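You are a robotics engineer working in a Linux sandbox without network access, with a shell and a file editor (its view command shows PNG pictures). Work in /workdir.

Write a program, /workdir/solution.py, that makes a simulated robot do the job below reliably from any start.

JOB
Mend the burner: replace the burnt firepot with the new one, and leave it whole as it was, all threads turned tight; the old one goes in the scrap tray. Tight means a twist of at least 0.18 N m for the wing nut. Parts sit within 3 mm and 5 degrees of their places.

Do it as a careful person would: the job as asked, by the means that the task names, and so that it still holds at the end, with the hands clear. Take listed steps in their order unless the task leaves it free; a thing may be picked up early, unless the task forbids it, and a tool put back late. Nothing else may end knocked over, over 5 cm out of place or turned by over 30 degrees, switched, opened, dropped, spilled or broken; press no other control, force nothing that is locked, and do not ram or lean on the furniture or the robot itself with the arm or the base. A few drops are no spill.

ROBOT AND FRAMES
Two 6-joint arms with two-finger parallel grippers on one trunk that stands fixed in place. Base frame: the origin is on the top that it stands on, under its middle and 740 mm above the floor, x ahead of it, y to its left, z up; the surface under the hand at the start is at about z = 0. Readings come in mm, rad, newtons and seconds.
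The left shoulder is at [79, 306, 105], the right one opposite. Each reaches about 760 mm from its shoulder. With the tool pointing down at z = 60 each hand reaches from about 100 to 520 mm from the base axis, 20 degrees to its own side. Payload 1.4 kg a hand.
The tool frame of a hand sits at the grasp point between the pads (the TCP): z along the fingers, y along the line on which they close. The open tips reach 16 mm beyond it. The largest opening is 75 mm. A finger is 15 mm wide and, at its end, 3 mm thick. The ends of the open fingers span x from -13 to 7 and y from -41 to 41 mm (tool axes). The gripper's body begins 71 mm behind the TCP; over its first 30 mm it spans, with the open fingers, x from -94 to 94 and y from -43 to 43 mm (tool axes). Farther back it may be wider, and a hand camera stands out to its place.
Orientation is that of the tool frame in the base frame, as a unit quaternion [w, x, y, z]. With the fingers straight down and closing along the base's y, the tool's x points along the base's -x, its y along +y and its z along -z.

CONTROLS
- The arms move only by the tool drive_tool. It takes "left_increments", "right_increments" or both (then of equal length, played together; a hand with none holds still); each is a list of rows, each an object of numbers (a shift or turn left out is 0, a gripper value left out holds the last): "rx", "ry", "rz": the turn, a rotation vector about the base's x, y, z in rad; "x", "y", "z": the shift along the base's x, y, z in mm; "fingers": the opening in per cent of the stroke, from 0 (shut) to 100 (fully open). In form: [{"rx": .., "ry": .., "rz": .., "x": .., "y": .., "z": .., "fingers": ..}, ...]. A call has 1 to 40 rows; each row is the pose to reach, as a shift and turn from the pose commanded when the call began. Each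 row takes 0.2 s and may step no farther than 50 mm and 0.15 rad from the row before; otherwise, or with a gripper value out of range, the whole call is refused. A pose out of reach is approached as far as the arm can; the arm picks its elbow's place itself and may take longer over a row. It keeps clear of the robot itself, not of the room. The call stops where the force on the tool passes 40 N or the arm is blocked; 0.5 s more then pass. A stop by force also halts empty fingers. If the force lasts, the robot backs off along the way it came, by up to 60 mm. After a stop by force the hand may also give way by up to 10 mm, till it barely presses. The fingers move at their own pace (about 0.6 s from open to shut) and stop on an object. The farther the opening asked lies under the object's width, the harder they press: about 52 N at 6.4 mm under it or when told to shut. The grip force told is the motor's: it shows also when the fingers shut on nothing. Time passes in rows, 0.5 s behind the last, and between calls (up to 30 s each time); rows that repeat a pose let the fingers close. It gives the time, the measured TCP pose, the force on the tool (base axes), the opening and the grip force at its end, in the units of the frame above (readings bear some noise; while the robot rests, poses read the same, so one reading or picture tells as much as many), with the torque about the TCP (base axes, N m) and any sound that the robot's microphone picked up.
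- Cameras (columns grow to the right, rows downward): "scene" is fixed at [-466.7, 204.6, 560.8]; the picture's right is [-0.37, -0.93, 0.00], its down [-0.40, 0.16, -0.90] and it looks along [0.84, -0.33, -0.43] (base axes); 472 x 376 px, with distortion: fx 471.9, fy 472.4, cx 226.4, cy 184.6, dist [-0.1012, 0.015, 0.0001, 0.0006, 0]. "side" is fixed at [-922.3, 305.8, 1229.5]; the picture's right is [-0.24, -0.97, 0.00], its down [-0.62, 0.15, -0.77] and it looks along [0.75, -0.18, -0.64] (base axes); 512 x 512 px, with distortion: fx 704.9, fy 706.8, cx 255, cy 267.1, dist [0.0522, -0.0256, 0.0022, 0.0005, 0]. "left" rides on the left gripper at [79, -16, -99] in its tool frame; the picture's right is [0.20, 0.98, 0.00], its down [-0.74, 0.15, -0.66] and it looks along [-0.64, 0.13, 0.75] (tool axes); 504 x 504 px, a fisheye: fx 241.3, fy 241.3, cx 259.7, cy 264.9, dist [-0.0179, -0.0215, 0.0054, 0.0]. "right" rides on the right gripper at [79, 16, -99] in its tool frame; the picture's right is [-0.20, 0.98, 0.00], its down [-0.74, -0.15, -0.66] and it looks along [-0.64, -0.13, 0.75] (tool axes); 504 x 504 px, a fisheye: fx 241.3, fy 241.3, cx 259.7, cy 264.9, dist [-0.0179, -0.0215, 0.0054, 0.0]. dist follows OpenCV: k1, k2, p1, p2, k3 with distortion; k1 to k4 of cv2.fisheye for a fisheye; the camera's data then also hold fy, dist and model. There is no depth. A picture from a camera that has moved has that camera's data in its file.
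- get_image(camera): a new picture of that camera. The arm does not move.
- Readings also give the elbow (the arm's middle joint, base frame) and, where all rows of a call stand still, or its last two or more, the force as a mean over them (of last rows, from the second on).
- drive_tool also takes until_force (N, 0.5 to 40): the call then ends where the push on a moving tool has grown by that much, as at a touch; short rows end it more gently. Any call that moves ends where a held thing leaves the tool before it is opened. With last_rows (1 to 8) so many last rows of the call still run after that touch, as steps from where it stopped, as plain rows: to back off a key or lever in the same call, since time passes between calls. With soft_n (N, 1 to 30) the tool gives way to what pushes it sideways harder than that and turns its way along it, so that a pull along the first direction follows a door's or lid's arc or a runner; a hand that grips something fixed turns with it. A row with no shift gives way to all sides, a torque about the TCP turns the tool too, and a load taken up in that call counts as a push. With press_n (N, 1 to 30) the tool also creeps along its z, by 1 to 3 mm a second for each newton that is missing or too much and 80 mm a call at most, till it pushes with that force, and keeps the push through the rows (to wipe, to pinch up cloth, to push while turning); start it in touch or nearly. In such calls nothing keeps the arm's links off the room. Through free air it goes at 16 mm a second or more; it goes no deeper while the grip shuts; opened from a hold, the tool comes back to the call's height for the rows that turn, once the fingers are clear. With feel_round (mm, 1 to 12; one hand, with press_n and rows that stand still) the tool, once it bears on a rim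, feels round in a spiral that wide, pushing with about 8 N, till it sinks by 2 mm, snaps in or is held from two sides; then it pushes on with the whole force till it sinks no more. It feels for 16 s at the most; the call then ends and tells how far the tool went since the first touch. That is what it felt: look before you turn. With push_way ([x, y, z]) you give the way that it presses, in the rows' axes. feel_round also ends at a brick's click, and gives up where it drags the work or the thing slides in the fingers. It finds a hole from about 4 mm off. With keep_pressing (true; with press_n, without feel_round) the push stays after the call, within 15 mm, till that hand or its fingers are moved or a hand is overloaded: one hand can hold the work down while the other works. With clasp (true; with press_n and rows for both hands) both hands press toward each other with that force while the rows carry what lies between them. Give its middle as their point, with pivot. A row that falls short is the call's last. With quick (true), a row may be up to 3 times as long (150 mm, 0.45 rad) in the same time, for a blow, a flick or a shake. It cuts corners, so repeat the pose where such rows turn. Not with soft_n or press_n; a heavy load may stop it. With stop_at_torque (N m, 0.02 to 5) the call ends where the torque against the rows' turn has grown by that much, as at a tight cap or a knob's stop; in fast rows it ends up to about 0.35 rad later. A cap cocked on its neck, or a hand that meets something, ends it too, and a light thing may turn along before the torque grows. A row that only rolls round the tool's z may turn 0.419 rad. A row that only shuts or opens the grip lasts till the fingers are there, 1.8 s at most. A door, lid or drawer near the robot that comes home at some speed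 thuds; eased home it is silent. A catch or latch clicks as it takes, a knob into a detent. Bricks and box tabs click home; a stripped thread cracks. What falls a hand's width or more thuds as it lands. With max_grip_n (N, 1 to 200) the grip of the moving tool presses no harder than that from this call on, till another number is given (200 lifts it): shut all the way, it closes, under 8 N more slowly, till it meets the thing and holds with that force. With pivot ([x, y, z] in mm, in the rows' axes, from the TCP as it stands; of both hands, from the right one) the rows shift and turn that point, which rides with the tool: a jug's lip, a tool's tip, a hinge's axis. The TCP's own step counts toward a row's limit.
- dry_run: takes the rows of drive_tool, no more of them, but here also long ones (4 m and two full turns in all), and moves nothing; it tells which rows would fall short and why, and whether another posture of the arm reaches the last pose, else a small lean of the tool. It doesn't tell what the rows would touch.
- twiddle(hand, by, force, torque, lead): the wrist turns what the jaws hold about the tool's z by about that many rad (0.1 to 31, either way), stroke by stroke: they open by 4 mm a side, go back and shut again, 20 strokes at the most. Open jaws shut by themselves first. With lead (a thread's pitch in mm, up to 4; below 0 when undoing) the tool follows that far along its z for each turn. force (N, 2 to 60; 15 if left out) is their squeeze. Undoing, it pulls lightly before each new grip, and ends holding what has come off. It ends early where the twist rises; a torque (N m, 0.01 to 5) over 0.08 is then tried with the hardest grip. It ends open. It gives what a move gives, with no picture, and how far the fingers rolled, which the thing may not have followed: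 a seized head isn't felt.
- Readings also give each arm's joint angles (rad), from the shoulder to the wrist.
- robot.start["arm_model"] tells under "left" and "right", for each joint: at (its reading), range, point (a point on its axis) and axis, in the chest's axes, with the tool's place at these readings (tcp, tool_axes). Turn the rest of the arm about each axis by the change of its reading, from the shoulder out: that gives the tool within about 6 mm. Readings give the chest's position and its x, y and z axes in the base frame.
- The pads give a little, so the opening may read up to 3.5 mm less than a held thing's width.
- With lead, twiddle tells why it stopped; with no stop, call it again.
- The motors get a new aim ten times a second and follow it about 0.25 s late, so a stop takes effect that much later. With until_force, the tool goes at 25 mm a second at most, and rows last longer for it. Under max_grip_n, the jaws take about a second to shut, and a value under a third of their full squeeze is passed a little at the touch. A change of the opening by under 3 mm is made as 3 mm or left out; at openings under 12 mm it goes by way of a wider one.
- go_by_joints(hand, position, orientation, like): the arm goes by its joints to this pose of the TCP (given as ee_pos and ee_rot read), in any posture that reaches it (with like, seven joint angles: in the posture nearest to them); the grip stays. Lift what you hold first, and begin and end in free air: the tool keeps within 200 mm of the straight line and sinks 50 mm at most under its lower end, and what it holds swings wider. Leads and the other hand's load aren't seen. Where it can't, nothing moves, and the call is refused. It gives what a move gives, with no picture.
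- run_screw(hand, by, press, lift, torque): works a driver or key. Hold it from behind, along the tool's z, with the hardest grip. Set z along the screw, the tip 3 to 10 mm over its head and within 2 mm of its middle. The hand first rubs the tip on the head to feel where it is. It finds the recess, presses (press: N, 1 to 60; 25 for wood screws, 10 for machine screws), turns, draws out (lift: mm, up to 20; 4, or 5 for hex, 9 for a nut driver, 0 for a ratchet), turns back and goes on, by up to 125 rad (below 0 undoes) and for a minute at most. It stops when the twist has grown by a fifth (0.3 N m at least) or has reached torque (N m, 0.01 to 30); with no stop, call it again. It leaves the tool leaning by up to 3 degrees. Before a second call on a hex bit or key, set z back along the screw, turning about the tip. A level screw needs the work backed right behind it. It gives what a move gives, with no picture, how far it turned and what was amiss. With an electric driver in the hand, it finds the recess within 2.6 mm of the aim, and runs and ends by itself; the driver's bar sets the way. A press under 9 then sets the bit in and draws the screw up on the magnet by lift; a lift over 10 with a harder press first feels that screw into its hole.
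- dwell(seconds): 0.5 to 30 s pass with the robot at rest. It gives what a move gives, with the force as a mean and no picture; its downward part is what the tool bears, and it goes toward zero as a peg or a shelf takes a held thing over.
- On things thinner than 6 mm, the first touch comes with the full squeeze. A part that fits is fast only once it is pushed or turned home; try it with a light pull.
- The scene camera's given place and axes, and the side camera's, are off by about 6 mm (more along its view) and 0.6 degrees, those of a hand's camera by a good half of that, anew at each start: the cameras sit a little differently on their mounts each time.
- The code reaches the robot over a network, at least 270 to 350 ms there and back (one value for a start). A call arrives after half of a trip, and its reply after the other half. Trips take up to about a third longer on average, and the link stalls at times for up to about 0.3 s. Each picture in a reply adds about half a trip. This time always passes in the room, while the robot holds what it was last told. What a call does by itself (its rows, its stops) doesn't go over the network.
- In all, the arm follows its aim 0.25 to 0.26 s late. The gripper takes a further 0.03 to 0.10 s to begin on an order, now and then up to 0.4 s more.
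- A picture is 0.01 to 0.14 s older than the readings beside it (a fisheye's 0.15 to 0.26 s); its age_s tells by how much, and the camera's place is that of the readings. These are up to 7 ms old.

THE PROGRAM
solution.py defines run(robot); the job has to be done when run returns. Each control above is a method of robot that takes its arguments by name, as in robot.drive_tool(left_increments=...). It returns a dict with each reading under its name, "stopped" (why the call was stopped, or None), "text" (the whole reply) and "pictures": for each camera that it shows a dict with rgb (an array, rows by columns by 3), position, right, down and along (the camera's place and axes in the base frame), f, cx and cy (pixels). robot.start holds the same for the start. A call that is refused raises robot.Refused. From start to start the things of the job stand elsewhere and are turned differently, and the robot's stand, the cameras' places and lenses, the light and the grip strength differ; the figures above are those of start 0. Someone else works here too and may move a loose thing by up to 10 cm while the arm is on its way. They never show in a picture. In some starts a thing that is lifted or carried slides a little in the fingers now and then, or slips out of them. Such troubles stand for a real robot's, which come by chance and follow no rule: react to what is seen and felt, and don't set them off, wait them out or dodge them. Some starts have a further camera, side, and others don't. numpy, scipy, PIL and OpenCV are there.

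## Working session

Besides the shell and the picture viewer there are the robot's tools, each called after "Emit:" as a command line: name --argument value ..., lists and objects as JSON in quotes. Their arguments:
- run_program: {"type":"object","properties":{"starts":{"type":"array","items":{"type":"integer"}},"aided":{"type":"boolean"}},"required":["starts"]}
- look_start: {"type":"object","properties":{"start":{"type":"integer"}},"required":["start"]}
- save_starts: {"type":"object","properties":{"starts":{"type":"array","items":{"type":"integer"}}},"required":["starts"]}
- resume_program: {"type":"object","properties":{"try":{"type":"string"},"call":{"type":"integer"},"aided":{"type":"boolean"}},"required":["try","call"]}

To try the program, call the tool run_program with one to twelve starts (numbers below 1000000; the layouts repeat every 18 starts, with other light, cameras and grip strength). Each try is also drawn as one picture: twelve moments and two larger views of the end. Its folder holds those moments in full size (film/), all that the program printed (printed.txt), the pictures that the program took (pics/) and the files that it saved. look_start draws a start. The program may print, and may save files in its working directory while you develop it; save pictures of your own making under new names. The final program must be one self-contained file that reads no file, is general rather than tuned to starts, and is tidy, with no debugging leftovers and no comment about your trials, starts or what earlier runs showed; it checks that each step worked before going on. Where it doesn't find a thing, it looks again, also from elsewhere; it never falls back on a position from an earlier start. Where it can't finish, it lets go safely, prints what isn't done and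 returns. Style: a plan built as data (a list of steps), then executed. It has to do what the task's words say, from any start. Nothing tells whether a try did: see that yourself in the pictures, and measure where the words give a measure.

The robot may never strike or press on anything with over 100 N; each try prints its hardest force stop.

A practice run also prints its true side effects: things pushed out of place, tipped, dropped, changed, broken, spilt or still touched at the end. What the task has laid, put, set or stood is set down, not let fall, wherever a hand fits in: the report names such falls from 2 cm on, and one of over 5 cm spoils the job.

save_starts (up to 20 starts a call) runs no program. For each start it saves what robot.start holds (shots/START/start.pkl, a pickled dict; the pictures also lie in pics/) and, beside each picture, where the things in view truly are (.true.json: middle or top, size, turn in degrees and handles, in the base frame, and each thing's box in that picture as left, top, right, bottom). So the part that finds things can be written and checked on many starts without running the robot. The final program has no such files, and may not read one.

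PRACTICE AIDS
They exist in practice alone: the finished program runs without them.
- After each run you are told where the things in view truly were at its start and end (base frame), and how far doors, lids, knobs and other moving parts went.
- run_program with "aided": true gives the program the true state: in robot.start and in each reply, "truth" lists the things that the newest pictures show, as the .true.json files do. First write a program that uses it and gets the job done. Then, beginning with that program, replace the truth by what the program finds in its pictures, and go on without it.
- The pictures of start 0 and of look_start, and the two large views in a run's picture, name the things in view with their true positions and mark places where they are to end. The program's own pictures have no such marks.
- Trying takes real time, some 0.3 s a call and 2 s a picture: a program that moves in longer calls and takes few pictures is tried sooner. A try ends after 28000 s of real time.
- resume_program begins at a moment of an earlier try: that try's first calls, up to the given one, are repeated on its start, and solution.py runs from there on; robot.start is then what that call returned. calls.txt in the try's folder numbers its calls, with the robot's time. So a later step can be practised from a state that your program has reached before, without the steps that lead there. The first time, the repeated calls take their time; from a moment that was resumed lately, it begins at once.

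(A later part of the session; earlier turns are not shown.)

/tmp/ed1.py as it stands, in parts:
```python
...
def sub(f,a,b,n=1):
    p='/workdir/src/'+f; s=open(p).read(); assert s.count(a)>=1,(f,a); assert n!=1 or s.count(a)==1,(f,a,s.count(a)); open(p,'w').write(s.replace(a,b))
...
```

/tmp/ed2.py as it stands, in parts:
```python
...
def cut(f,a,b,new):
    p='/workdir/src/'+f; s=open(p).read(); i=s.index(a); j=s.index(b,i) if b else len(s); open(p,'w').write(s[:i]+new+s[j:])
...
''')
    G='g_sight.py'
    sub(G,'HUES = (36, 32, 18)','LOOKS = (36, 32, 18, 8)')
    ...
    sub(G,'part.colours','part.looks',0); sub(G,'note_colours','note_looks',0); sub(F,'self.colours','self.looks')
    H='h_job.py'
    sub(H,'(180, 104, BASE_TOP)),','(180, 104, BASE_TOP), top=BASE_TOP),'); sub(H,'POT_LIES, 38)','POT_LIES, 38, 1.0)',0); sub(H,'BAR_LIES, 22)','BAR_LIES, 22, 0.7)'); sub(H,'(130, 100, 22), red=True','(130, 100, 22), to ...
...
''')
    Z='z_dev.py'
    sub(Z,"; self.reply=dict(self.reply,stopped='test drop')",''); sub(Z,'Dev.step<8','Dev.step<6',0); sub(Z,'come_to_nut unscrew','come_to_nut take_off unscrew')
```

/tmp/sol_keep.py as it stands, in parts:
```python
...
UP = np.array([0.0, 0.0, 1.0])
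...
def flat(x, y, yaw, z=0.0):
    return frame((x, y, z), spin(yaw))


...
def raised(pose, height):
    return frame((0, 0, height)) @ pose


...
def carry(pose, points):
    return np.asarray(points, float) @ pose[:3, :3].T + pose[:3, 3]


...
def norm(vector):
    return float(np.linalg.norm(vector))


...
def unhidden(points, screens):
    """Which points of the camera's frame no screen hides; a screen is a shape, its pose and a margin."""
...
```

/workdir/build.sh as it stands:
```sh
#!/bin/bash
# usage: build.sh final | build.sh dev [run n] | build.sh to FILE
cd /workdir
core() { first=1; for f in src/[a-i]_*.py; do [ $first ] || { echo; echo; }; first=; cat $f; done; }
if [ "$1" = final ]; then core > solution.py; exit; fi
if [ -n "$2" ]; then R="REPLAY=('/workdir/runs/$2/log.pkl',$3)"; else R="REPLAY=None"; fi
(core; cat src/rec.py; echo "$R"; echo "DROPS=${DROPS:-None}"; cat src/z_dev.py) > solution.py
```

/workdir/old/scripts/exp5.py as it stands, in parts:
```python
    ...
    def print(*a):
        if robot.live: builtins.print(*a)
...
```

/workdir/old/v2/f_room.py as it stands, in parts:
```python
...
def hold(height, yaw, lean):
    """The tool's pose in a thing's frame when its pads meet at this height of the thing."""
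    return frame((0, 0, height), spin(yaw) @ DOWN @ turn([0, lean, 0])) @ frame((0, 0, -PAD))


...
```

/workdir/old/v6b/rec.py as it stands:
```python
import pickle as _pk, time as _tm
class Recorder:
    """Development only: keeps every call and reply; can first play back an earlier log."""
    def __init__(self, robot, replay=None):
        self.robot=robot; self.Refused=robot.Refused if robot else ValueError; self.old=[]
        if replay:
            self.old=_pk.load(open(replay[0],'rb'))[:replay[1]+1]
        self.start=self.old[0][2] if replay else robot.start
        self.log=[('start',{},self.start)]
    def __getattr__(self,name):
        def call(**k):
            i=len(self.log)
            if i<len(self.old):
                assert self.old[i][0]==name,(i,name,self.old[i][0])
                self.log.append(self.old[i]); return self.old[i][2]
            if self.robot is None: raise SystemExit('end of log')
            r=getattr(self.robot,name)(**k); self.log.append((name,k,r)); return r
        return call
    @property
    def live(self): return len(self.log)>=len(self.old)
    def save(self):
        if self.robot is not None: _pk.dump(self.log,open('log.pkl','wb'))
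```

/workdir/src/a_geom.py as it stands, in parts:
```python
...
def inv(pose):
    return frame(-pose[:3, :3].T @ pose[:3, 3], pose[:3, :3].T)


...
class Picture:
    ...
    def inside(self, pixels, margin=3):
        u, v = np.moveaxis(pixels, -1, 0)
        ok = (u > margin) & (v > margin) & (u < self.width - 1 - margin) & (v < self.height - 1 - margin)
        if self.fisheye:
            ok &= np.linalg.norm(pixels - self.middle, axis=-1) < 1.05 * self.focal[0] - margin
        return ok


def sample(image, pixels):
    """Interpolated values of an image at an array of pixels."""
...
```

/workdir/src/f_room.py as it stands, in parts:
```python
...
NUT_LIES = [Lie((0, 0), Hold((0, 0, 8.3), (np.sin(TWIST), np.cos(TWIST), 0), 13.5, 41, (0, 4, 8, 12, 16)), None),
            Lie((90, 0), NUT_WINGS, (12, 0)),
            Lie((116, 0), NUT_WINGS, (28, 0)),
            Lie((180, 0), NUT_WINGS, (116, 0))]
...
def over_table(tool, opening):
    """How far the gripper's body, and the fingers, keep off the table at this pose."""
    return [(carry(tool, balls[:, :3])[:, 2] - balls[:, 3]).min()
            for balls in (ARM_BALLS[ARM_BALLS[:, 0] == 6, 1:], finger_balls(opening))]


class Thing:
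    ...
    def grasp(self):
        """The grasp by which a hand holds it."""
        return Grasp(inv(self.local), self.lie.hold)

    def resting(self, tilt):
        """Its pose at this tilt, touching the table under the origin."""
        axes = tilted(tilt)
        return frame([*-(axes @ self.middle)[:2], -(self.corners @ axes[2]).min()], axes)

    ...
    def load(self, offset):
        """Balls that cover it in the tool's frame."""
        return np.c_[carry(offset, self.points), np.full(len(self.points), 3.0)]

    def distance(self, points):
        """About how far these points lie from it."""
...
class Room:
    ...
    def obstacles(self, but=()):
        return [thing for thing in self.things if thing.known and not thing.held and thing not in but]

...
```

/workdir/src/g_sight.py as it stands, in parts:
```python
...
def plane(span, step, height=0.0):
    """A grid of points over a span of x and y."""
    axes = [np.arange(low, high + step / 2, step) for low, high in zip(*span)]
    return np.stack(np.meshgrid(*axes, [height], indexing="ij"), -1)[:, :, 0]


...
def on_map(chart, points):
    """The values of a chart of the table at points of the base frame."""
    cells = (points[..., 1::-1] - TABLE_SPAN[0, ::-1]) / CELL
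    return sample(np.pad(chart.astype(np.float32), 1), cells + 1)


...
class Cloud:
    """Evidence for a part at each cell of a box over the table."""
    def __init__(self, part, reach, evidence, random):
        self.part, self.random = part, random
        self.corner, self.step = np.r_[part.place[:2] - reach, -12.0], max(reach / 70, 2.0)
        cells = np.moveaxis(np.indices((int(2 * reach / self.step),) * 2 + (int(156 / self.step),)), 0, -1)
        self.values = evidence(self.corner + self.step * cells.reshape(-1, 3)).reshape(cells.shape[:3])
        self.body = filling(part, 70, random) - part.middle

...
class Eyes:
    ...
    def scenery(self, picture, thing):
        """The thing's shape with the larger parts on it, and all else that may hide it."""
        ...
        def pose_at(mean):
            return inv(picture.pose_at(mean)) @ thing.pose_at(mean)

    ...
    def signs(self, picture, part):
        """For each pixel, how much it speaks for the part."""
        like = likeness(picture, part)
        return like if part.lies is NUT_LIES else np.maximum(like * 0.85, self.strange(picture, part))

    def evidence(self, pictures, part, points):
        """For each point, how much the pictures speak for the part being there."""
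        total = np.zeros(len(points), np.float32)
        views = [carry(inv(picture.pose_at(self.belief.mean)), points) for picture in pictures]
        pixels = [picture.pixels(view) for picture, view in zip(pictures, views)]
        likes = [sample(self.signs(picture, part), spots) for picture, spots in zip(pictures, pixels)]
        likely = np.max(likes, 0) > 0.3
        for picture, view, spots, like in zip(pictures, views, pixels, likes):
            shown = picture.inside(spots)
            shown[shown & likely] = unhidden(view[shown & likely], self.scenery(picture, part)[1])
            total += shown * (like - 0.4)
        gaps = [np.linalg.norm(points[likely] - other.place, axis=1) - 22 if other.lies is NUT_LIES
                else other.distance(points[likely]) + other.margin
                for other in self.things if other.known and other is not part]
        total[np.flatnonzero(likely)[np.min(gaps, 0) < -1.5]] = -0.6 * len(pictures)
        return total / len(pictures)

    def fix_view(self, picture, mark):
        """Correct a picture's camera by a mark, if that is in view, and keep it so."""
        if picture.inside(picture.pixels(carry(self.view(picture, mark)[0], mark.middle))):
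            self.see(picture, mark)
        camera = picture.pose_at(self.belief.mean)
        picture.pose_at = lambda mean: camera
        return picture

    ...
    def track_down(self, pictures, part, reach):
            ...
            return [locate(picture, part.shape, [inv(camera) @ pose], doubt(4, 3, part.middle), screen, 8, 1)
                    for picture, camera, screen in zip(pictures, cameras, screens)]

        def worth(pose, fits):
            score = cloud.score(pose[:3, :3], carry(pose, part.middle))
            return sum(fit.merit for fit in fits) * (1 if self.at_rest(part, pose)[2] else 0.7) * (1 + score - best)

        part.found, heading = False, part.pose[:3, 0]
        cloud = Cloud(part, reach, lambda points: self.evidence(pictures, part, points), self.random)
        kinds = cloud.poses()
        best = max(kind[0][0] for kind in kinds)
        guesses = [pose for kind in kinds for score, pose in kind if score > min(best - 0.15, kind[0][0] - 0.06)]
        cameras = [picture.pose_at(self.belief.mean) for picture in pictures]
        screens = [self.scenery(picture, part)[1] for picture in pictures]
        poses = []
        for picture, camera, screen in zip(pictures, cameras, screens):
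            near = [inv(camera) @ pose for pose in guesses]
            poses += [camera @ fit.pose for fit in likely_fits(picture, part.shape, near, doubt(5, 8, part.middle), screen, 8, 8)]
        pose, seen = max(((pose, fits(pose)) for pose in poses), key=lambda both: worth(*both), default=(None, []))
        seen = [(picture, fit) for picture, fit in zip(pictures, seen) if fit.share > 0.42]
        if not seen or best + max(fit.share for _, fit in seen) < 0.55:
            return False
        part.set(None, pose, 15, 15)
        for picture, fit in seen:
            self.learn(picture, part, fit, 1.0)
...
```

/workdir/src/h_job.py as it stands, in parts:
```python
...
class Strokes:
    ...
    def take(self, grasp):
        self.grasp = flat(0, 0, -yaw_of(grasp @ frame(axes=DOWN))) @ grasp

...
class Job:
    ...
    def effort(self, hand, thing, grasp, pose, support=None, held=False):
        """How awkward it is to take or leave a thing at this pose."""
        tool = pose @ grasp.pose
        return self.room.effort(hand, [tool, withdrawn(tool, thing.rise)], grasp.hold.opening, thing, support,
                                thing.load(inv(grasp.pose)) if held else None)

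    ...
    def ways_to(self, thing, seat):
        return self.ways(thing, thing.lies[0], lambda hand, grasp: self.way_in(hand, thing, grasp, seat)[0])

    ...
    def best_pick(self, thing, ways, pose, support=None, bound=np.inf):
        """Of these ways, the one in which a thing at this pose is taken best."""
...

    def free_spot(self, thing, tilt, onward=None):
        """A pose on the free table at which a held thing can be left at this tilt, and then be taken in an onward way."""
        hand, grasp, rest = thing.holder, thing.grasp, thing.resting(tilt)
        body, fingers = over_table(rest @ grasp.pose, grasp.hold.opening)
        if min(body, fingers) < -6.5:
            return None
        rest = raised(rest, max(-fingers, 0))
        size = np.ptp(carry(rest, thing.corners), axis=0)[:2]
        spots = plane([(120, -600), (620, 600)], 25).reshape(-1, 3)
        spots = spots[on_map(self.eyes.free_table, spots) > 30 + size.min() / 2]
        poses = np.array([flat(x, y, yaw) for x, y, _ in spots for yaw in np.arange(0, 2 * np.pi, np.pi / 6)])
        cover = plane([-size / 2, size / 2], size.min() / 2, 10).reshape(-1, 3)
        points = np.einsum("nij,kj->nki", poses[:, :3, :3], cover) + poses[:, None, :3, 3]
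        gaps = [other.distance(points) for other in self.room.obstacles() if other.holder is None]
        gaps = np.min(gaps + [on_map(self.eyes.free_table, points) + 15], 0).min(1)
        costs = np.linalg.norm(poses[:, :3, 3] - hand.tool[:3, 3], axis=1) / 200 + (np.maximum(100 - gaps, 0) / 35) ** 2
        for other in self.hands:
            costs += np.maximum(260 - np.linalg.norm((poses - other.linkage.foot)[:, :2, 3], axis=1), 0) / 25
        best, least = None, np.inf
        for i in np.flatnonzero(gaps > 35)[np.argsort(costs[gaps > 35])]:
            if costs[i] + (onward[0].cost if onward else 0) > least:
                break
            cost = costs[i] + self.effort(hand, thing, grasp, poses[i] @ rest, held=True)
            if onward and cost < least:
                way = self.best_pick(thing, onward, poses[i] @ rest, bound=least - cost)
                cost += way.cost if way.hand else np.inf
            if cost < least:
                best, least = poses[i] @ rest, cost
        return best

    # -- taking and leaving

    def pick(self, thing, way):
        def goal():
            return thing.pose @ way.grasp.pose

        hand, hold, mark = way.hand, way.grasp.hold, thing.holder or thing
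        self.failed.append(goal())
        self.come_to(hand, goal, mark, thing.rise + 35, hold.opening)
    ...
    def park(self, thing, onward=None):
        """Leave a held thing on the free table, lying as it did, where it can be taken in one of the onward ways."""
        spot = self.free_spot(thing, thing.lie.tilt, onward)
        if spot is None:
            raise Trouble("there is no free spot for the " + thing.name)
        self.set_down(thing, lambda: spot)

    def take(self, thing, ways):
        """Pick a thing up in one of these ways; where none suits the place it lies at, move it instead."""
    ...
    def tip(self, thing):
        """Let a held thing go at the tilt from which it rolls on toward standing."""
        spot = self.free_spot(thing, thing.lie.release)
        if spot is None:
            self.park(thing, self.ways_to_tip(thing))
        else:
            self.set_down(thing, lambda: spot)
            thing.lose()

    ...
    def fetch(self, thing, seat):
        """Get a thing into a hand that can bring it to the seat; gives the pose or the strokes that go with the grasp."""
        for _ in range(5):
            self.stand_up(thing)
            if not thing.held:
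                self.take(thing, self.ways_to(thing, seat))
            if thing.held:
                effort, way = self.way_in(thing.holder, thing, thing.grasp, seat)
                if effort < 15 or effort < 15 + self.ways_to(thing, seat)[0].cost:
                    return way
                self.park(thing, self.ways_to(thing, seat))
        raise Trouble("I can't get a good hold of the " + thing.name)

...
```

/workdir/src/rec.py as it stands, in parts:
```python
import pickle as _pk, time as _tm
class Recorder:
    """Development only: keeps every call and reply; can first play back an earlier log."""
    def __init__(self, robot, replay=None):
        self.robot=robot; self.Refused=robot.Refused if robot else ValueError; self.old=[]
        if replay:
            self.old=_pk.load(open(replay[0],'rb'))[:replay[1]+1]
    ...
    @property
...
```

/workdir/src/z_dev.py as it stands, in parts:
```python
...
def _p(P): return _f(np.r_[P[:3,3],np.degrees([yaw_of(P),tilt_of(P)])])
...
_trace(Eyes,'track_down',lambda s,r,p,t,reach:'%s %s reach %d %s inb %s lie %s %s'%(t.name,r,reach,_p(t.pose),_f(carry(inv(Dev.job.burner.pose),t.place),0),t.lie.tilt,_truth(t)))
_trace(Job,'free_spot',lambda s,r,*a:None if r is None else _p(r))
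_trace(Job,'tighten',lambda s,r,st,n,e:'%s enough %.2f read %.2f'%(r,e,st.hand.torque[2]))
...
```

View /workdir/runs/017_start90/film.png

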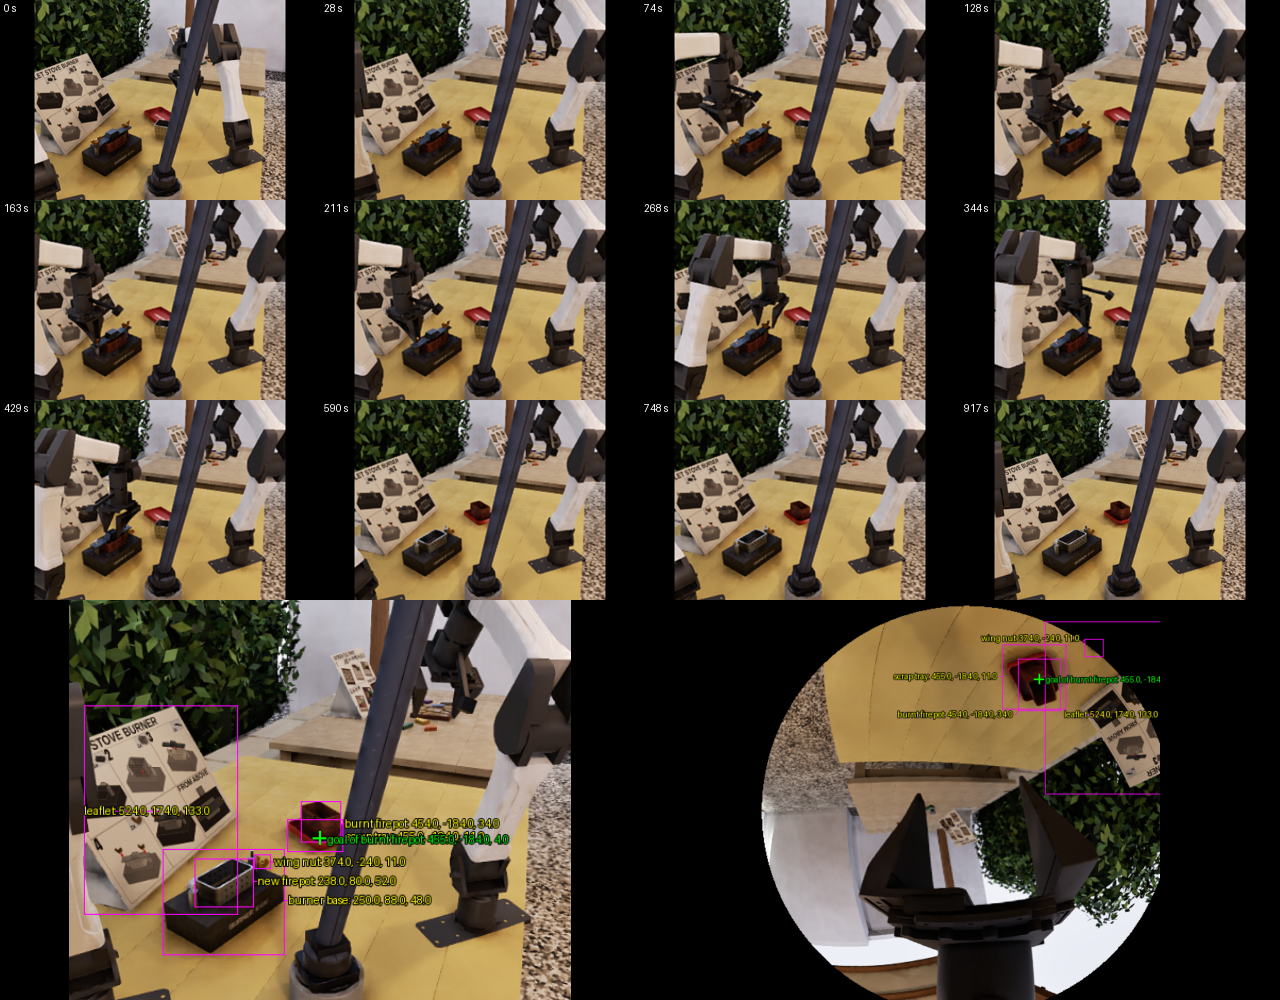

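```bash
cd /workdir && cat > /tmp/q8.py <<'E'
import pickle,numpy as np,glob,sys
for f in sorted(glob.glob('/workdir/runs/%s_start*/log.pkl'%sys.argv[1])):
    L=pickle.load(open(f,'rb')); last=L[0][2]; out=[]
    for i,(n,k,r) in enumerate(L):
        if n!='drive_tool': continue
        s='left' if 'left_increments' in k else 'right'; rows=k[s+'_increments']
        if last[s+'_grasp_force']>20 and last[s+'_finger_gap']>5 and 'fingers' not in rows[0] and max(abs(x['x'])+abs(x['y']) for x in rows)>70:
            z=np.array([x['z'] for x in rows])+last[s+'_ee_pos'][2]; out.append('%s%d:%d/%d'%(s[0],last[s+'_finger_gap'],z.max(),len(rows)))
        last=r
    print(int(f.split('start')[1].split('/')[0])%18,*out)
E
./py /tmp/q8.py 016;./py /tmp/q8.py 017 | cut -c1-220; cat fake.py | head -70
```

```text
0 l13:175/28 l13:152/29 l23:167/33 r54:195/21 r54:204/17 l23:268/31 l13:146/25 l13:159/9
1 l13:153/18 l13:148/33 l23:144/21 l53:181/20 l53:179/16 l23:163/21 l13:148/21 l13:143/16
2 l13:162/12 r13:152/24 r23:156/24 r53:195/29 r53:151/25 r53:207/18 r23:171/24 r13:145/24 r13:146/30
3 l13:157/9 r13:154/18 r23:147/25 r53:205/22 r53:206/14 r23:172/26 r13:148/24 r13:148/21
4 l13:162/26 l13:157/16 l23:159/15 l53:213/35 l53:211/15 r23:166/30 l13:165/27 l13:161/27
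5 r13:155/24 r13:144/27 r23:151/40 r23:90/5 r53:207/17 r53:210/16 r23:182/40 r13:142/30 r13:139/30
6 r13:145/16 r13:151/21 r23:155/16 r53:204/19 r53:187/13 r53:191/25 r23:167/11 r13:140/17 r13:145/24
7 l13:165/30 l13:152/20 l23:180/33 r53:208/24 r53:202/17 l23:183/34 l13:141/15 l13:154/21
8 r13:153/10 r13:151/18 r23:160/22 r53:193/15 l53:169/17 r23:179/23 r23:174/17 r13:158/33 r13:144/21
9 r13:149/11 r13:159/24 r23:170/24 r53:203/27 r53:161/18 r23:174/24 r13:142/12 r13:157/27
10 l13:143/18 l13:149/15 l23:149/16 r53:183/26 l53:175/24 l23:155/16 l13:147/27 l13:137/18
11 l13:148/21 l13:149/10 l23:157/21 l53:204/24 r53:213/20 l23:166/15 l13:146/14 l13:153/10
12 r13:155/21 r13:153/18 r23:151/13 r53:191/28 r53:166/21 r53:208/19 r23:157/13 r13:146/27 r13:147/24
13 l13:147/13 l13:166/30 l23:375/39 r53:207/36 r53:168/18
14 l13:151/16 r23:149/23 r54:200/18 r54:191/23 r23:169/21 l36:141/33 l13:176/30 r13:142/30
15 r13:155/16 l13:155/21 l27:183/40 l19:144/21 r53:221/22 r53:191/23 l23:192/30 r13:131/10 r13:115/26 r13:144/18 l13:169/22
16 r13:156/11 r13:155/30 r23:151/11 r53:194/37 r53:203/33 r23:172/12 r13:143/9 r13:144/33
0 l13:177/24 l13:151/30 l23:192/39 r53:191/20 r53:207/17 l23:344/13
1 l13:151/18 l13:141/16 l23:141/21 l53:195/15 r53:197/23 r59:183/27 r53:184/29 l53:195/15 l23:166/21 l13:121/10 l36:123/22 l13:139/17 l13:153/16
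2 l13:158/12 r13:147/24 r23:172/35 r53:191/28 r53:152/24 r53:191/18 r23:171/35 r13:145/24 r13:147/30
3 l13:157/9 r13:158/13 r23:154/26 r53:204/22 r53:210/13 r23:83/3 r23:169/24 r13:150/24 r13:140/16 r10:132/17 r13:146/30
4 l13:158/4 l13:175/21 l13:154/36 l23:159/21 l23:165/24 l53:214/33 l59:183/18 r53:201/22 l23:177/17 l13:167/15 l13:147/27
5 r13:159/15 r13:152/18 r23:166/33 r53:209/17 r53:213/18 r23:166/33 r13:142/20 r13:139/27
"""A kinematic stand-in for the robot and the things, to catch plain bugs and check planning without the simulator."""
import pickle,json,sys,time,numpy as np,os
G={}; exec(compile(open('/workdir/solution.py').read(),'solution.py','exec'),G); globals().update({k:v for k,v in G.items() if not k.startswith('__')})
class Fake:
    class Refused(Exception): pass
    def __init__(s,n):
        s.start=pickle.load(open(f'/workdir/shots/{n}/start.pkl','rb')); s.true={}
        for c in ('scene','side','left','right'):
            f=f'/workdir/shots/{n}/pics/000_{c}.true.json'
            for t in json.load(open(f))['things'] if os.path.exists(f) else []:
                if 'centre' in t: s.true[t['name']]=flat(*t['centre'][:2],np.radians(t['yaw']))@frame((0,-15*(t['name']=='burner base'),0))
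        s.state={k:v for k,v in s.start.items() if k not in('pictures','truth')}; s.least={}; s.strokes=0
        s.L={h:Linkage(s.start,h) for h in('left','right')}; s.cmd={h:s.L[h].tool(s.L[h].angles(s.start[h+'_joint angles'])) for h in s.L}
        B=Belief(); s.leaf=Thing('leaflet',leaflet_shape(),B); s.leaf.set(None,s.true['leaflet'])
    def get_image(s,camera): s.state['t']+=.5; return {'pictures':{camera:s.start['pictures'][camera]}}
    def drive_tool(s,**k):
        s.state['stopped']=None; s.state['text']=''
        for h in s.L:
            rows=k.get(h+'_increments')
            if not rows: continue
            hand=Dev.job.hands[h=='right']
            last=T0=s.cmd[h]; L=s.L[h]; q=L.angles(s.state[h+'_joint angles']); F=FRICTION
            assert 1<=len(rows)<=40
            for w in rows:
                T=frame(T0[:3,3]+[w['x'],w['y'],w['z']],turn([w['rx'],w['ry'],w['rz']])@T0[:3,:3]); d=apart(last,T); m=3 if k.get('quick') else 1
                assert np.linalg.norm(d[:3])<=50*m and np.linalg.norm(d[3:])<=.15*m,d
                a,st=L.solve(T); last=T
                if L.room(a)<-1e-3 or st<-.12: note('out of reach',h,L.room(a),st)
                a=a+hand.sag_slope(a)[:,-1]; q=np.clip(q,a-F,a+F)
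                m,r=hand.balls(q,load=hand.burden); g=(s.leaf.distance(m)-r).min(); key=Fake.step
                s.least[key]=min(s.least.get(key,999),g)
                if 'fingers' in w: s.state[h+'_finger_gap']=max(w['fingers']*.75,Fake.width)
            s.cmd[h]=T; s.state[h+'_joint angles']=list(np.insert(q/L.signs+JOINT_ZEROS,2,0)); s.state['t']=round(s.state['t']+len(rows)*.2+.85,1)
            s.state[h+'_ft_torque']=[0,0,.05]
            if Fake.tight and k.get('stop_at_torque',1)<.2: s.state['stopped']='torque'; s.state[h+'_ft_torque']=[0,0,.5]
        return dict(s.state)
Fake.step='wake'; Fake.width=13.5; Fake.tight=True
def survey(job):
    r=Dev.rec.robot; Fake.step='survey'
    for hand,(swing,roll) in itertools.product(job.hands,OVERVIEWS[0]): job.room.travel(hand,high_posture(-swing*np.sign(hand.linkage.foot[1,3]),roll))
    for n in('burner','tray','new pot','leaflet'): job.things[n].set(None,r.true[Dev.names[n]])
    cells=plane(TABLE_SPAN,CELL); bare=(cells[...,0]>110)&(cells[...,0]<800)&(abs(cells[...,1])<650)
    for n in('burner','tray','new pot','leaflet'): bare&=job.things[n].distance(cells+[0,0,1.])>12
    job.eyes.free_table=CELL*cv2.distanceTransform(np.pad(bare,1).astype(np.uint8),cv2.DIST_L2,5)[1:-1,1:-1]
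PLAN[1]=PLAN[1]._replace(action=survey)
def wrapstep(a):
    def f(job,*x):
        Fake.step=a.__name__
        if x: Fake.width=x[0].lie.hold.width
        return a(job,*x)
    return f
PLAN[:]=[s._replace(action=wrapstep(s.action)) for s in PLAN]
Eyes.see=lambda *a:True
Hand.find_mount=lambda *a:1
def lower(self,pose,heights): self.go(self.line(pose,5),free=False); return 0
Hand.lower=lower
Strokes.comes_up=lambda s,y,h:Fake.step=='take_off'
Job.tighten=lambda *a:True
Recorder.save=lambda s:None
if __name__=='__main__':
    for n in map(int,sys.argv[1:]):
        os.makedirs(f'/tmp/fake/{n}',exist_ok=True); os.chdir(f'/tmp/fake/{n}')
        t=time.time(); r=Fake(n); print(n,end=' '); run(r)
        print('  cpu',round(time.time()-t),'t',round(r.state['t']),'calls',len(Dev.rec.log),'leaf',{k:int(v) for k,v in r.least.items() if v<30},[l.split()[3][0]+l.split()[-1] for l in open('notes.txt') if l.split()[2:3]==['taken']],flush=True)
```

```bash
cd /workdir && cat > /tmp/e1.py <<'E'
import sys; sys.path.insert(0,'/tmp')
from ed1 import sub
from ed2 import cut
cut('h_job.py','    def free_spot(self','    # -- taking and leaving','''    def free_spot(self, thing, hand, grasp, tilt, onward=None):
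        """The cost and pose of a place on the free table where a thing, held so, can be left at this tilt.

        It has to be fit for one of the onward ways to take it."""
        best, rest = (np.inf, None), thing.resting(tilt)
        body, fingers = over_table(rest @ grasp.pose, grasp.hold.opening)
        if min(body, fingers) < -6.5:
            return best
        rest = raised(rest, max(-fingers, 0))
        size = np.ptp(carry(rest, thing.corners), axis=0)[:2]
        spots = plane([(120, -600), (620, 600)], 25).reshape(-1, 3)
        spots = spots[on_map(self.eyes.free_table, spots) > 30 + size.min() / 2]
        poses = np.array([flat(x, y, yaw) for x, y, _ in spots for yaw in np.arange(0, 2 * np.pi, np.pi / 6)])
        cover = plane([-size / 2, size / 2], size.min() / 2, 10).reshape(-1, 3)
        points = np.einsum("nij,kj->nki", poses[:, :3, :3], cover) + poses[:, None, :3, 3]
        others = [other for other in self.room.obstacles([thing]) if other.holder is None]
        gaps = np.min([other.distance(points) for other in others] + [on_map(self.eyes.free_table, points) + 15], 0).min(1)
        steps = poses[:, :3, 3] - thing.place * [1, 1, 0]
        costs = np.linalg.norm(steps, axis=1) / 200 + (np.maximum(100 - gaps, 0) / 35) ** 2
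        passing = thing.place * [1, 1, 0] + steps * np.array([0.35, 0.5, 0.65])[:, None, None] + 130 * UP
        tall = np.min([other.distance(passing) for other in others if other.high[2] > 130], (0, 1))
        costs += (np.maximum(70 + thing.high[0] - tall, 0) / 30) ** 2
        for other in self.hands:
            costs += np.maximum(260 - np.linalg.norm((poses - other.linkage.foot)[:, :2, 3], axis=1), 0) / 25
        for i in np.flatnonzero(gaps > 35)[np.argsort(costs[gaps > 35])]:
            if costs[i] + (onward[0].cost if onward else 0) > best[0]:
                break
            cost = costs[i] + self.effort(hand, thing, grasp, poses[i] @ rest, held=True)
            if onward and cost < best[0]:
                way = self.best_pick(thing, onward, poses[i] @ rest, bound=best[0] - cost)
                cost += way.cost if way.hand else np.inf
            best = min(best, (cost, poses[i] @ rest), key=first)
        return best

''')
sub('h_job.py','spot = self.free_spot(thing, thing.lie.tilt, onward)','_, spot = self.free_spot(thing, thing.holder, thing.grasp, thing.lie.tilt, onward)')
sub('h_job.py','spot = self.free_spot(thing, thing.lie.release)','_, spot = self.free_spot(thing, thing.holder, thing.grasp, thing.lie.release)')
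sub('h_job.py','''                    return
                self.take(thing, self.ways_to(thing, seat))
''','''                    return
                ways = self.ways_to(thing, seat)
                grasps = {way.hand: way.grasp for way in ways[::-1]}
                room = {hand: min(self.free_spot(thing, hand, grasps[hand], thing.lie.tilt)[0], 20) for hand in grasps}
                self.take(thing, sorted((way._replace(cost=way.cost + room[way.hand]) for way in ways), key=first))
''')
sub('z_dev.py',"None if r is None else _p(r)","'%s %.1f %s'%(a[1].side,r[0],None if r[1] is None else _p(r[1]))")
E
python3 /tmp/e1.py; grep -n "def cut" -A8 /tmp/ed2.py; grep -n "def stand_shape" -A8 src/d_models.py; grep -n "def leaflet_shape" -B3 -A12 src/d_models.py; sed -n 1,136p src/b_fit.py
```

```text
3:def cut(f,a,b,new):
4-    p='/workdir/src/'+f; s=open(p).read(); i=s.index(a); j=s.index(b,i) if b else len(s); open(p,'w').write(s[:i]+new+s[j:])
5-if __name__=='__main__':
6-    F='f_room.py'
7-    sub(F,'Lie((95, 0), Hold((0, 19, 30)','Lie((81, 0), Hold((0, 19, 30)'); sub(F,'Lie((0, 95), POT_WALLS','Lie((0, 81), POT_WALLS'); sub(F,'Lie((88, 0), NUT_WINGS','Lie((90, 0), NUT_WINGS')
8-    sub(F,'''the opening that clears it; the tool's leans about that line, in degrees.''','''the opening that clears it; the tool's leans about that line, in degrees. A mere pinch has only gap and opening.''')
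9-    cut(F,'    patch is the length','        self.part = belief','''    patch is the length, width and height of the top by which it is picked out from the table; top is the
10-    height at which things can lie on it. A part also has its ways to lie, standing first, the rise by which
11-    the fingers clear it, and its weight beside a firepot's."""
84:def stand_shape():
85-    """The mast between the arms, and the arms' feet."""
86-    shape = Shape().solid(rod(52, 0, 125, 8), drawn=False)
87-    shape.solid(np.vstack([disc(26, 100, 8), disc(26, 650, 8) - [185, 0, 0]]), drawn=False)
88-    for y in (-300, 300):
89-        shape.solid(block(90, 210, 0, 6) + [60, y, 0], drawn=False)
90-        shape.solid(rod(48, 0, 100, 8) + [60, y, 0], drawn=False)
91-    return shape
75-    return shape
76-
77-
78:def leaflet_shape():
79-    """A card that leans back on two ribs, over a flat foot."""
80-    shape = Shape().solid([[x, y + back, z] for x in (-210, 210) for y, z in LEAFLET_CARD for back in (0, 3)], drawn=False)
81-    return shape.solid([[x, y, z] for x in (-128, 128) for y, z in ((-90, 2), (80, 2), (5, 183))], drawn=False)
82-
83-
84-def stand_shape():
85-    """The mast between the arms, and the arms' feet."""
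86-    shape = Shape().solid(rod(52, 0, 125, 8), drawn=False)
87-    shape.solid(np.vstack([disc(26, 100, 8), disc(26, 650, 8) - [185, 0, 0]]), drawn=False)
88-    for y in (-300, 300):
89-        shape.solid(block(90, 210, 0, 6) + [60, y, 0], drawn=False)
90-        shape.solid(rod(48, 0, 100, 8) + [60, y, 0], drawn=False)
# ---------------------------------------------------------------- fitting shapes to pictures

def doubt(shift, tilt, about=(0, 0, 0)):
    """Covariance of a pose step: shifts in mm, and turns in degrees about a point."""
    shift = np.broadcast_to(shift, 3)
    tilt = np.radians(np.broadcast_to(tilt, 3))
    ways = [np.r_[a * s, 0, 0, 0] for a, s in zip(np.eye(3), shift)]
    ways += [np.r_[np.cross(about, a), a] * t for a, t in zip(np.eye(3), tilt)]
    return np.array(ways).T @ np.array(ways) + np.diag([1e-4] * 3 + [1e-9] * 3)


def unhidden(points, screens):
    """Which points of the camera's frame no screen hides; a screen is a shape, its pose and a margin."""
    keep = np.ones(len(points), bool)
    for screen, place, grow in screens:
        back = inv(place)
        keep[keep] = ~screen.hides(back[:3, 3], carry(back, points[keep]), grow)
    return keep


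def edges_in_view(picture, shape, pose, screens):
    """The edge points of a shape that show at this pose in the camera's frame."""
    edges = shape.showing(inv(pose)[:3, 3])
    edges = edges[picture.inside(picture.pixels(carry(pose, edges[:, :3])))]
    return edges[unhidden(carry(pose, edges[:, :3]), screens)]


def outline(picture, edges, pose):
    """The pixels of edge points, the edges' normals there, and a weight for the length that each stands for."""
    pixels = picture.pixels(carry(pose, edges[:, :3]))
    along = picture.pixels(carry(pose, edges[:, :3] + edges[:, 3:6] * edges[:, 12:])) - pixels
    return pixels, unit(along)[:, ::-1] * [1, -1], np.minimum(np.linalg.norm(along, axis=1), 6) / 4


def edge_profiles(picture, pixels, normals, offsets):
    """How sharply the colour changes along each normal, and the factor that turns this into contrast."""
    spots = pixels[:, None] + normals[:, None] * offsets[None, :, None]
    across, along = normals[:, None] * 0.6, normals[:, None, ::-1] * [0.9, -0.9]
    ahead, behind = (sum(sample(picture.light, spots + side * across + k * along) for k in (-1, 0, 1)) / 3
                     for side in (1, -1))
    return np.linalg.norm(ahead - behind, axis=-1), 106 / np.sqrt((ahead + behind).mean(-1) / 2 + 0.002)


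def edge_maps(picture):
    """For eight directions, how likely an edge across that direction is at each pixel."""
    if not hasattr(picture, "maps"):
        gx, gy = (cv2.Sobel(picture.tone, cv2.CV_32F, i, 1 - i, scale=0.125) for i in (1, 0))
        whole = np.sqrt((gx ** 2 + gy ** 2).sum(-1)) + 1e-3
        picture.maps = []
        for a in np.arange(8) * np.pi / 8:
            part = np.linalg.norm(gx * np.cos(a) + gy * np.sin(a), axis=-1)
            likely = (part / whole) ** 6 * part ** 2 / (part ** 2 + 60)
            picture.maps.append(cv2.GaussianBlur(likely.astype(np.float32), (0, 0), 1.2))
    return picture.maps


def best_shifts(picture, pixels, normals, weights, reach, count):
    """The shifts of an outline, in pixels, at which it lies best on the picture's edges, each with its merit."""
    maps = [np.pad(m, reach) for m in edge_maps(picture)]
    total = np.zeros((2 * reach + 1,) * 2, np.float32)
    ways = np.round(np.arctan2(normals[:, 1], normals[:, 0]) * 8 / np.pi).astype(int) % 8
    for (u, v), way, weight in zip(np.round(pixels).astype(int), ways, weights):
        total += weight * maps[way][v:v + 2 * reach + 1, u:u + 2 * reach + 1]
    rows, columns = np.nonzero(total == cv2.dilate(total, np.ones((5, 5))))
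    order = np.argsort(-total[rows, columns])[:count]
    return zip(np.c_[columns[order], rows[order]] - reach, total[rows, columns][order] - 0.12 * weights.sum())


def slopes(picture, pose, points):
    """Change of the points' pixels with a step of the pose."""
    base = picture.pixels(carry(pose, points))
    sizes = [0.05] * 3 + [0.0005] * 3
    return np.stack([(picture.pixels(carry(nudged(pose, s * w), points)) - base) / s
                     for s, w in zip(sizes, np.eye(6))], -1)


def nearest_edges(picture, pixels, normals, spread):
    """Offset of the likeliest edge along each normal, and the trust in it."""
    offsets = np.arange(-2.5 * spread - 1, 2.5 * spread + 1.01, 0.5)
    p, gain = edge_profiles(picture, pixels, normals, offsets)
    left, mid, right = p[:, :-2], p[:, 1:-1], p[:, 2:]
    at = offsets[1:-1] + 0.25 * (left - right) / np.minimum(left - 2 * mid + right, -1e-9)
    peak = (mid >= left) & (mid > right)
    power = (mid * gain[:, 1:-1]) ** 2
    likely = np.where(peak, power / (power + 50) * np.exp(-0.5 * (np.where(peak, at, 0) / spread) ** 2), 0)
    total = likely.sum(1)
    return (likely * np.where(peak, at, 0)).sum(1) / (total + 1e-9), likely.max(1)


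class Fit:
    """A shape's pose in the camera's frame, with the share and number of its edge points that match."""

    def __init__(self, pose, share=0.0, count=0.0, cost=0.0, cover=None):
        self.pose, self.share, self.count, self.cost, self.cover = pose, share, count, cost, cover
        self.colour = 1.0
        self.merit = count - 0.25 * count / max(share, 0.01) - 0.5 * cost


def settle(picture, shape, pose, guess, cover, screens=()):
    """Draw a shape's edges on to the nearest ones in the picture; guess and cover are the prior."""
    stiff = np.linalg.inv(cover)
    for spreads in ((3, 2, 2, 1.4), (1.4, 1, 1, 0.7, 0.7)):
        edges = edges_in_view(picture, shape, pose, screens)
        if len(edges) < 8:
            return Fit(pose)
        for spread in spreads:
            pixels, normals, weights = outline(picture, edges, pose)
            offsets, trust = nearest_edges(picture, pixels, normals, spread)
            rows = np.einsum("ni,nij->nj", normals, slopes(picture, pose, edges[:, :3]))
            heft = weights * trust / (trust + 0.15) / spread ** 2
            known = rows.T @ (rows * heft[:, None]) + stiff
            pose = nudged(pose, np.linalg.solve(known, rows.T @ (heft * offsets) - stiff @ apart(guess, pose)))
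    pixels, normals, weights = outline(picture, edges, pose)
    count = weights @ nearest_edges(picture, pixels, normals, 0.8)[1]
    off = apart(guess, pose)
    return Fit(pose, count / weights.sum(), count, off @ stiff @ off, np.linalg.inv(known))


def likely_fits(picture, shape, guesses, cover, screens, reach, tries):
    """Fits of a shape whose picture may lie up to reach pixels from where one of the guesses puts it."""
    starts = []
    for guess in guesses:
        edges = edges_in_view(picture, shape, guess, screens)
        if len(edges) < 8:
            continue
        rows = slopes(picture, guess, edges[:, :3]).reshape(-1, 6) * 2 / np.sqrt(len(edges))
        gain = np.linalg.solve(rows.T @ rows + np.linalg.inv(cover), rows.T * 2 / np.sqrt(len(edges)))
        for shift, merit in best_shifts(picture, *outline(picture, edges, guess), reach, 2):
            starts.append((merit, nudged(guess, gain @ np.tile(shift, len(edges))), guess))
    starts.sort(key=lambda start: -start[0])
    return [settle(picture, shape, pose, guess, cover, screens) for _, pose, guess in starts[:tries]]


def locate(picture, shape, guesses, cover, screens=(), reach=12, tries=3):
    fits = likely_fits(picture, shape, guesses, cover, screens, reach, tries)
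    return max(fits, key=lambda fit: fit.merit, default=Fit(np.eye(4)))
```

```bash
cd /workdir && cat > /tmp/e1.py <<'E'
import sys; sys.path.insert(0,'/tmp')
from ed1 import sub
from ed2 import cut
cut('g_sight.py','    def evidence(self','    def fix_view','''    def evidence(self, views, part, points):
        """For each point, how much the views speak for the part being there; a view is a picture, its signs and screens."""
        seen = [carry(inv(picture.pose_at(self.belief.mean)), points) for picture, _, _ in views]
        pixels = [picture.pixels(local) for (picture, _, _), local in zip(views, seen)]
        likes = [sample(signs, spots) for (_, signs, _), spots in zip(views, pixels)]
        likely, total = np.max(likes, 0) > 0.3, np.zeros(len(points), np.float32)
        for (picture, _, screens), local, spots, like in zip(views, seen, pixels, likes):
            shown = picture.inside(spots)
            shown[shown & likely] = unhidden(local[shown & likely], screens)
            total += shown * (like - 0.4)
        gaps = [np.linalg.norm(points[likely] - other.place, axis=1) - 22 if other.lies is NUT_LIES
                else other.distance(points[likely]) + other.margin
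                for other in self.things if other.known and other is not part]
        total[np.flatnonzero(likely)[np.min(gaps, 0) < -1.5]] = -0.6 * len(views)
        return total / len(views)

''')
sub('g_sight.py','''        cells = np.moveaxis(np.indices((int(2 * reach / self.step),) * 2 + (int(156 / self.step),)), 0, -1)
        self.values = evidence(self.corner + self.step * cells.reshape(-1, 3)).reshape(cells.shape[:3])
''','''        size = (int(2 * reach / self.step),) * 2 + (int(156 / self.step),)
        slabs = np.array_split(np.indices(size, np.int16).reshape(3, -1).T, 20)
        self.values = np.concatenate([evidence(self.corner + self.step * cells) for cells in slabs]).reshape(size)
''')
sub('g_sight.py','''        cloud = Cloud(part, reach, lambda points: self.evidence(pictures, part, points), self.random)
''','''        cameras = [picture.pose_at(self.belief.mean) for picture in pictures]
        screens = [self.scenery(picture, part)[1] for picture in pictures]
        views = [(picture, self.signs(picture, part), screen) for picture, screen in zip(pictures, screens)]
        cloud = Cloud(part, reach, lambda points: self.evidence(views, part, points), self.random)
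''')
sub('g_sight.py','''        cameras = [picture.pose_at(self.belief.mean) for picture in pictures]
        screens = [self.scenery(picture, part)[1] for picture in pictures]
        poses = []
''','''        poses = []
''')
E
python3 /tmp/e1.py; ./build.sh dev; cat tcase.py; grep -n "def sample" -A10 src/a_geom.py; grep -n "def hides" -A22 src/a_geom.py
```

```text
import sys
from cs import *
BEST=[]; import dev; _p=Cloud.poses
def pic(*a):
    r=_p(*a); BEST.append(max(k[0][0] for k in r)); return r
Cloud.poses=pic
for n in [n for pat in sys.argv[1:] for n in names(pat)]:
    job,ps,part,C=case(n); t0=time.time(); T=C['T']; part.found=False
    if not hasattr(T,'fixed'):
        for p in ps[:3]:
            job.eyes.belief.fade(p.hand.part[12:],0,JITTER); job.eyes.fix_view(p,job.burner)
    if T['reach']==50 and norm(part.place-C['place'])>40 and '32_0' not in n: continue
    ok=job.eyes.track_down(ps,part,max(T['reach'],70)); t=C['truth']
    print(n[9:],part.name[-3:],T['reach'],ok,'d',np.round(part.place-C['place']).astype(int),'lie',part.lie.tilt,'tilt %.0f/%d'%(np.degrees(tilt_of(part.pose)),t['tilt']),'yaw %.0f'%np.degrees(wrap(yaw_of(part.pose)-np.radians(t['yaw']),np.pi)),'best %.2f'%BEST[-1],flush=True)
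156:def sample(image, pixels):
157-    """Interpolated values of an image at an array of pixels."""
158-    spots = np.ascontiguousarray(pixels, np.float32).reshape(-1, 2)
159-    count = len(spots)
160-    spots = np.concatenate([spots, np.zeros((-count % 512 + 512 * (count == 0), 2), np.float32)])
161-    values = cv2.remap(image, spots.reshape(-1, 512, 2), None, cv2.INTER_LINEAR, borderMode=cv2.BORDER_REPLICATE)
162-    return values.reshape(len(spots), -1)[:count].reshape(pixels.shape[:-1] + image.shape[2:])
163-
164-
165-# ---------------------------------------------------------------- shapes
166-
214:    def hides(self, eye, points, grow=-0.15):
215-        """Which of the points lie in or behind the solids, grown by so many mm, as seen from the eye."""
216-        rays = np.asarray(points - eye, np.float32).T
217-        hidden = np.zeros(len(points), bool)
218-        for planes in self.solids:
219-            start = (planes[:, :3] @ eye + planes[:, 3] - grow).astype(np.float32)
220-            slope = planes[:, :3].astype(np.float32) @ rays + np.float32(1e-12)
221-            at = -start[:, None] / slope
222-            hidden |= np.where(slope < 0, at, 0).max(0).clip(0) < np.where(slope > 0, at, 1).min(0).clip(None, 1)
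223-        return hidden
224-
225-    def showing(self, eye):
226-        """The edge points that can be seen from the eye, given in the shape's frame."""
227-        e = self.edges
228-        view = e[:, :3] - eye
229-        e = e[(view * e[:, 6:9]).sum(1) * (view * e[:, 9:12]).sum(1) <= 0]
230-        return e[~self.hides(eye, e[:, :3])]
231-
232-
233-def ring(length, width, radius, z, steps=4):
234-    """A rectangle with round corners, about the z axis."""
235-    points = []
236-    for k, (sx, sy) in enumerate([(1, 1), (-1, 1), (-1, -1), (1, -1)]):
```

```bash
cd /workdir && (for n in 0 13 1 2 3 4 5 7 9; do ./py fake.py $n; done > /tmp/f1.txt 2>&1 & for n in 6 8 10 11 12 14 15 16; do ./py fake.py $n; done > /tmp/f2.txt 2>&1; wait); cat /tmp/f1.txt /tmp/f2.txt | paste - - | cut -c1-200; grep free_spot /tmp/fake/0/notes.txt /tmp/fake/13/notes.txt | cut -c1-120; head -3 /tmp/tc_v6.txt
```

```text
0 The burner is mended.	  cpu 46 t 691 calls 308 leaf {'wake': 5} ['l0', 'l0', 'r16', 'r8', 'r8', 'r8', 'l0', 'l0']
13 The burner is mended.	  cpu 45 t 701 calls 309 leaf {} ['l0', 'l4', 'r8', 'r42', 'r0', 'r8', 'l0', 'r0']
1 The burner is mended.	  cpu 33 t 682 calls 317 leaf {} ['l0', 'l8', 'l8', 'l42', 'l0', 'l0', 'l0', 'l8']
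2 The burner is mended.	  cpu 45 t 698 calls 323 leaf {} ['r0', 'r0', 'r0', 'r0', 'r55', 'r0', 'r0', 'r0', 'r0']
3 The burner is mended.	  cpu 38 t 673 calls 306 leaf {'wake': 0} ['l0', 'r0', 'r0', 'r0', 'r0', 'r0', 'r4', 'r0']
4 The burner is mended.	  cpu 42 t 695 calls 310 leaf {'wake': 14, 'discard': 27, 'fit_in': 27, 'screw_on': 29} ['l0', 'l0', 'r0', 'l55', 'l0', 'r0', 'l0', 'l0']
5 The burner is mended.	  cpu 36 t 663 calls 301 leaf {'wake': 9} ['r0', 'r4', 'r0', 'r0', 'r0', 'r0', 'r0', 'r4']
7 The burner is mended.	  cpu 36 t 672 calls 302 leaf {'wake': 26} ['l0', 'l0', 'r8', 'r16', 'r8', 'r8', 'l0', 'l0']
9 The burner is mended.	  cpu 40 t 669 calls 306 leaf {} ['r0', 'r0', 'r0', 'r0', 'r8', 'r0', 'r0', 'r0']
6 The burner is mended.	  cpu 39 t 671 calls 306 leaf {'wake': -4} ['r0', 'r0', 'r0', 'r42', 'r16', 'r0', 'r0', 'r0']
8 The burner is mended.	  cpu 42 t 678 calls 310 leaf {'wake': 8, 'fit_in': 27} ['l0', 'r0', 'r0', 'r24', 'l8', 'r0', 'l0', 'r0']
10 The burner is mended.	  cpu 44 t 673 calls 304 leaf {} ['l0', 'l0', 'l0', 'l42', 'l0', 'l0', 'l0', 'l0']
11 The burner is mended.	  cpu 47 t 689 calls 309 leaf {'wake': 18, 'discard': 29} ['l8', 'l0', 'l0', 'l42', 'r8', 'l0', 'l8', 'l0']
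12 The burner is mended.	  cpu 35 t 663 calls 303 leaf {} ['r0', 'r0', 'r0', 'r24', 'r0', 'r0', 'r0', 'r0']
14 The burner is mended.	  cpu 43 t 674 calls 306 leaf {'wake': 17} ['l0', 'r0', 'r0', 'r8', 'r0', 'r0', 'l0', 'r0']
15 The burner is mended.	  cpu 39 t 684 calls 305 leaf {'wake': -1} ['l0', 'l0', 'r8', 'r8', 'r8', 'r8', 'l0', 'l0']
16 The burner is mended.	  cpu 35 t 661 calls 303 leaf {} ['r0', 'r0', 'r0', 'r0', 'r0', 'r0', 'r0', 'r0']
/tmp/fake/0/notes.txt:55 152    free_spot left 2.1 [195.0 525.0 0.0 90.0 0.0] 
/tmp/fake/0/notes.txt:105 286    free_spot left 1.7 [420.0 0.0 0.0 60.0 0.0] 
/tmp/fake/0/notes.txt:114 299  free_spot right 2.2 [320.0 -350.0 0.0 150.0 0.0] 
/tmp/fake/0/notes.txt:114 299  free_spot left 5.8 [170.0 -125.0 0.0 -90.0 0.0] 
/tmp/fake/0/notes.txt:127 318   free_spot right 4.4 [320.0 -400.0 0.0 -90.0 0.0] cpu1.6
/tmp/fake/13/notes.txt:55 152    free_spot left 2.6 [195.0 525.0 0.0 90.0 0.0] 
/tmp/fake/13/notes.txt:105 286    free_spot left 2.9 [295.0 -125.0 0.0 180.0 0.0] 
/tmp/fake/13/notes.txt:114 304  free_spot right 1.5 [320.0 -250.0 0.0 180.0 0.0] 
/tmp/fake/13/notes.txt:114 304  free_spot left 10.8 [195.0 375.0 0.0 90.0 0.0] 
/tmp/fake/13/notes.txt:127 324   free_spot right 2.6 [320.0 -250.0 0.0 180.0 0.0] 
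19_00 nut 200 True d [-1  1  0] lie (0, 0) tilt 2/0 yaw 0 best 0.44
19_01 nut 50 True d [-1  2 -1] lie (0, 0) tilt 1/0 yaw -1 best 0.49
22_00 nut 200 True d [ 8 17 14] lie (90, 0) tilt 85/116 yaw 14 best 0.20
```

```bash
cd /workdir && head -20 cs.py; (/usr/bin/time -v ./py tcase.py 19_ 22_ 25_ 26_ 28_ > /tmp/t1.txt 2>&1 & ./py tcase.py 30_ 31_ 32_ 33_ 34_ > /tmp/t2.txt 2>&1; wait); grep -h "Maximum res" /tmp/t1.txt; cat /tmp/t1.txt /tmp/t2.txt | grep " best " > /tmp/tn.txt; wc -l /tmp/tn.txt; head -5 /tmp/t1.txt; grep -v -F -x -f /tmp/tc_v6.txt /tmp/tn.txt | while read a b; do echo "$a $b"; grep "^$a " /tmp/tc_v6.txt; done | head -30
```

```text
from dev import *
from w6 import R,restore,NAMES
def case(name):
    C=pickle.load(open(f'/workdir/cases/{name}.pkl','rb')); T=C['T']; job=Job(R(C['start'])); H={h.side:h for h in job.hands}; restore(job,T['state']); ps=[]
    for (call,side,geared,gap),data in zip(T['pictures'],C['pics']):
        h=H[side]; keep=h.geared,h.gap; h.geared,h.gap=geared,gap; ps.append(h.frame_picture(data)); h.geared,h.gap=keep
    part=job.things[T['name']]; part.looks=list(T['colours']); job.eyes.free_table=T['state']['free']
    B=C['burner']; TB=flat(*B['centre'][:2],np.radians(B['yaw']))@frame((0,-15,0))
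    if abs(yaw_of(inv(TB)@job.burner.pose))>np.pi/2: TB=TB@flat(0,0,np.pi)
    C['place']=carry(job.burner.pose@inv(TB),C['truth']['centre']) if norm(np.array(C['truth']['centre'])-TB[:3,3])<170 else np.array(C['truth']['centre'])
    return job,ps,part,C
def names(pat=''): return [os.path.basename(f)[:-4] for f in sorted(glob.glob('/workdir/cases/*'+pat+'*.pkl'))]
20 /tmp/tn.txt
bash: line 333: /usr/bin/time: No such file or directory
```

```bash
cd /workdir && ./py -c "
import sys,resource; sys.argv=['x','19_00']; exec(open('tcase.py').read()); print(resource.getrusage(0).ru_maxrss//1024,'MB')" ; DROPS="{('first nut',True):.25,('second nut',True):.25,('bar',True):.3,('old pot',True):.4,('new pot',False):.5,('bar',False):.4,('first nut',False):.3,('second nut',False):.3}" ./build.sh dev
```

```text
19_00 nut 200 True d [-1  1  0] lie (0, 0) tilt 2/0 yaw 0 best 0.44
203 MB
```

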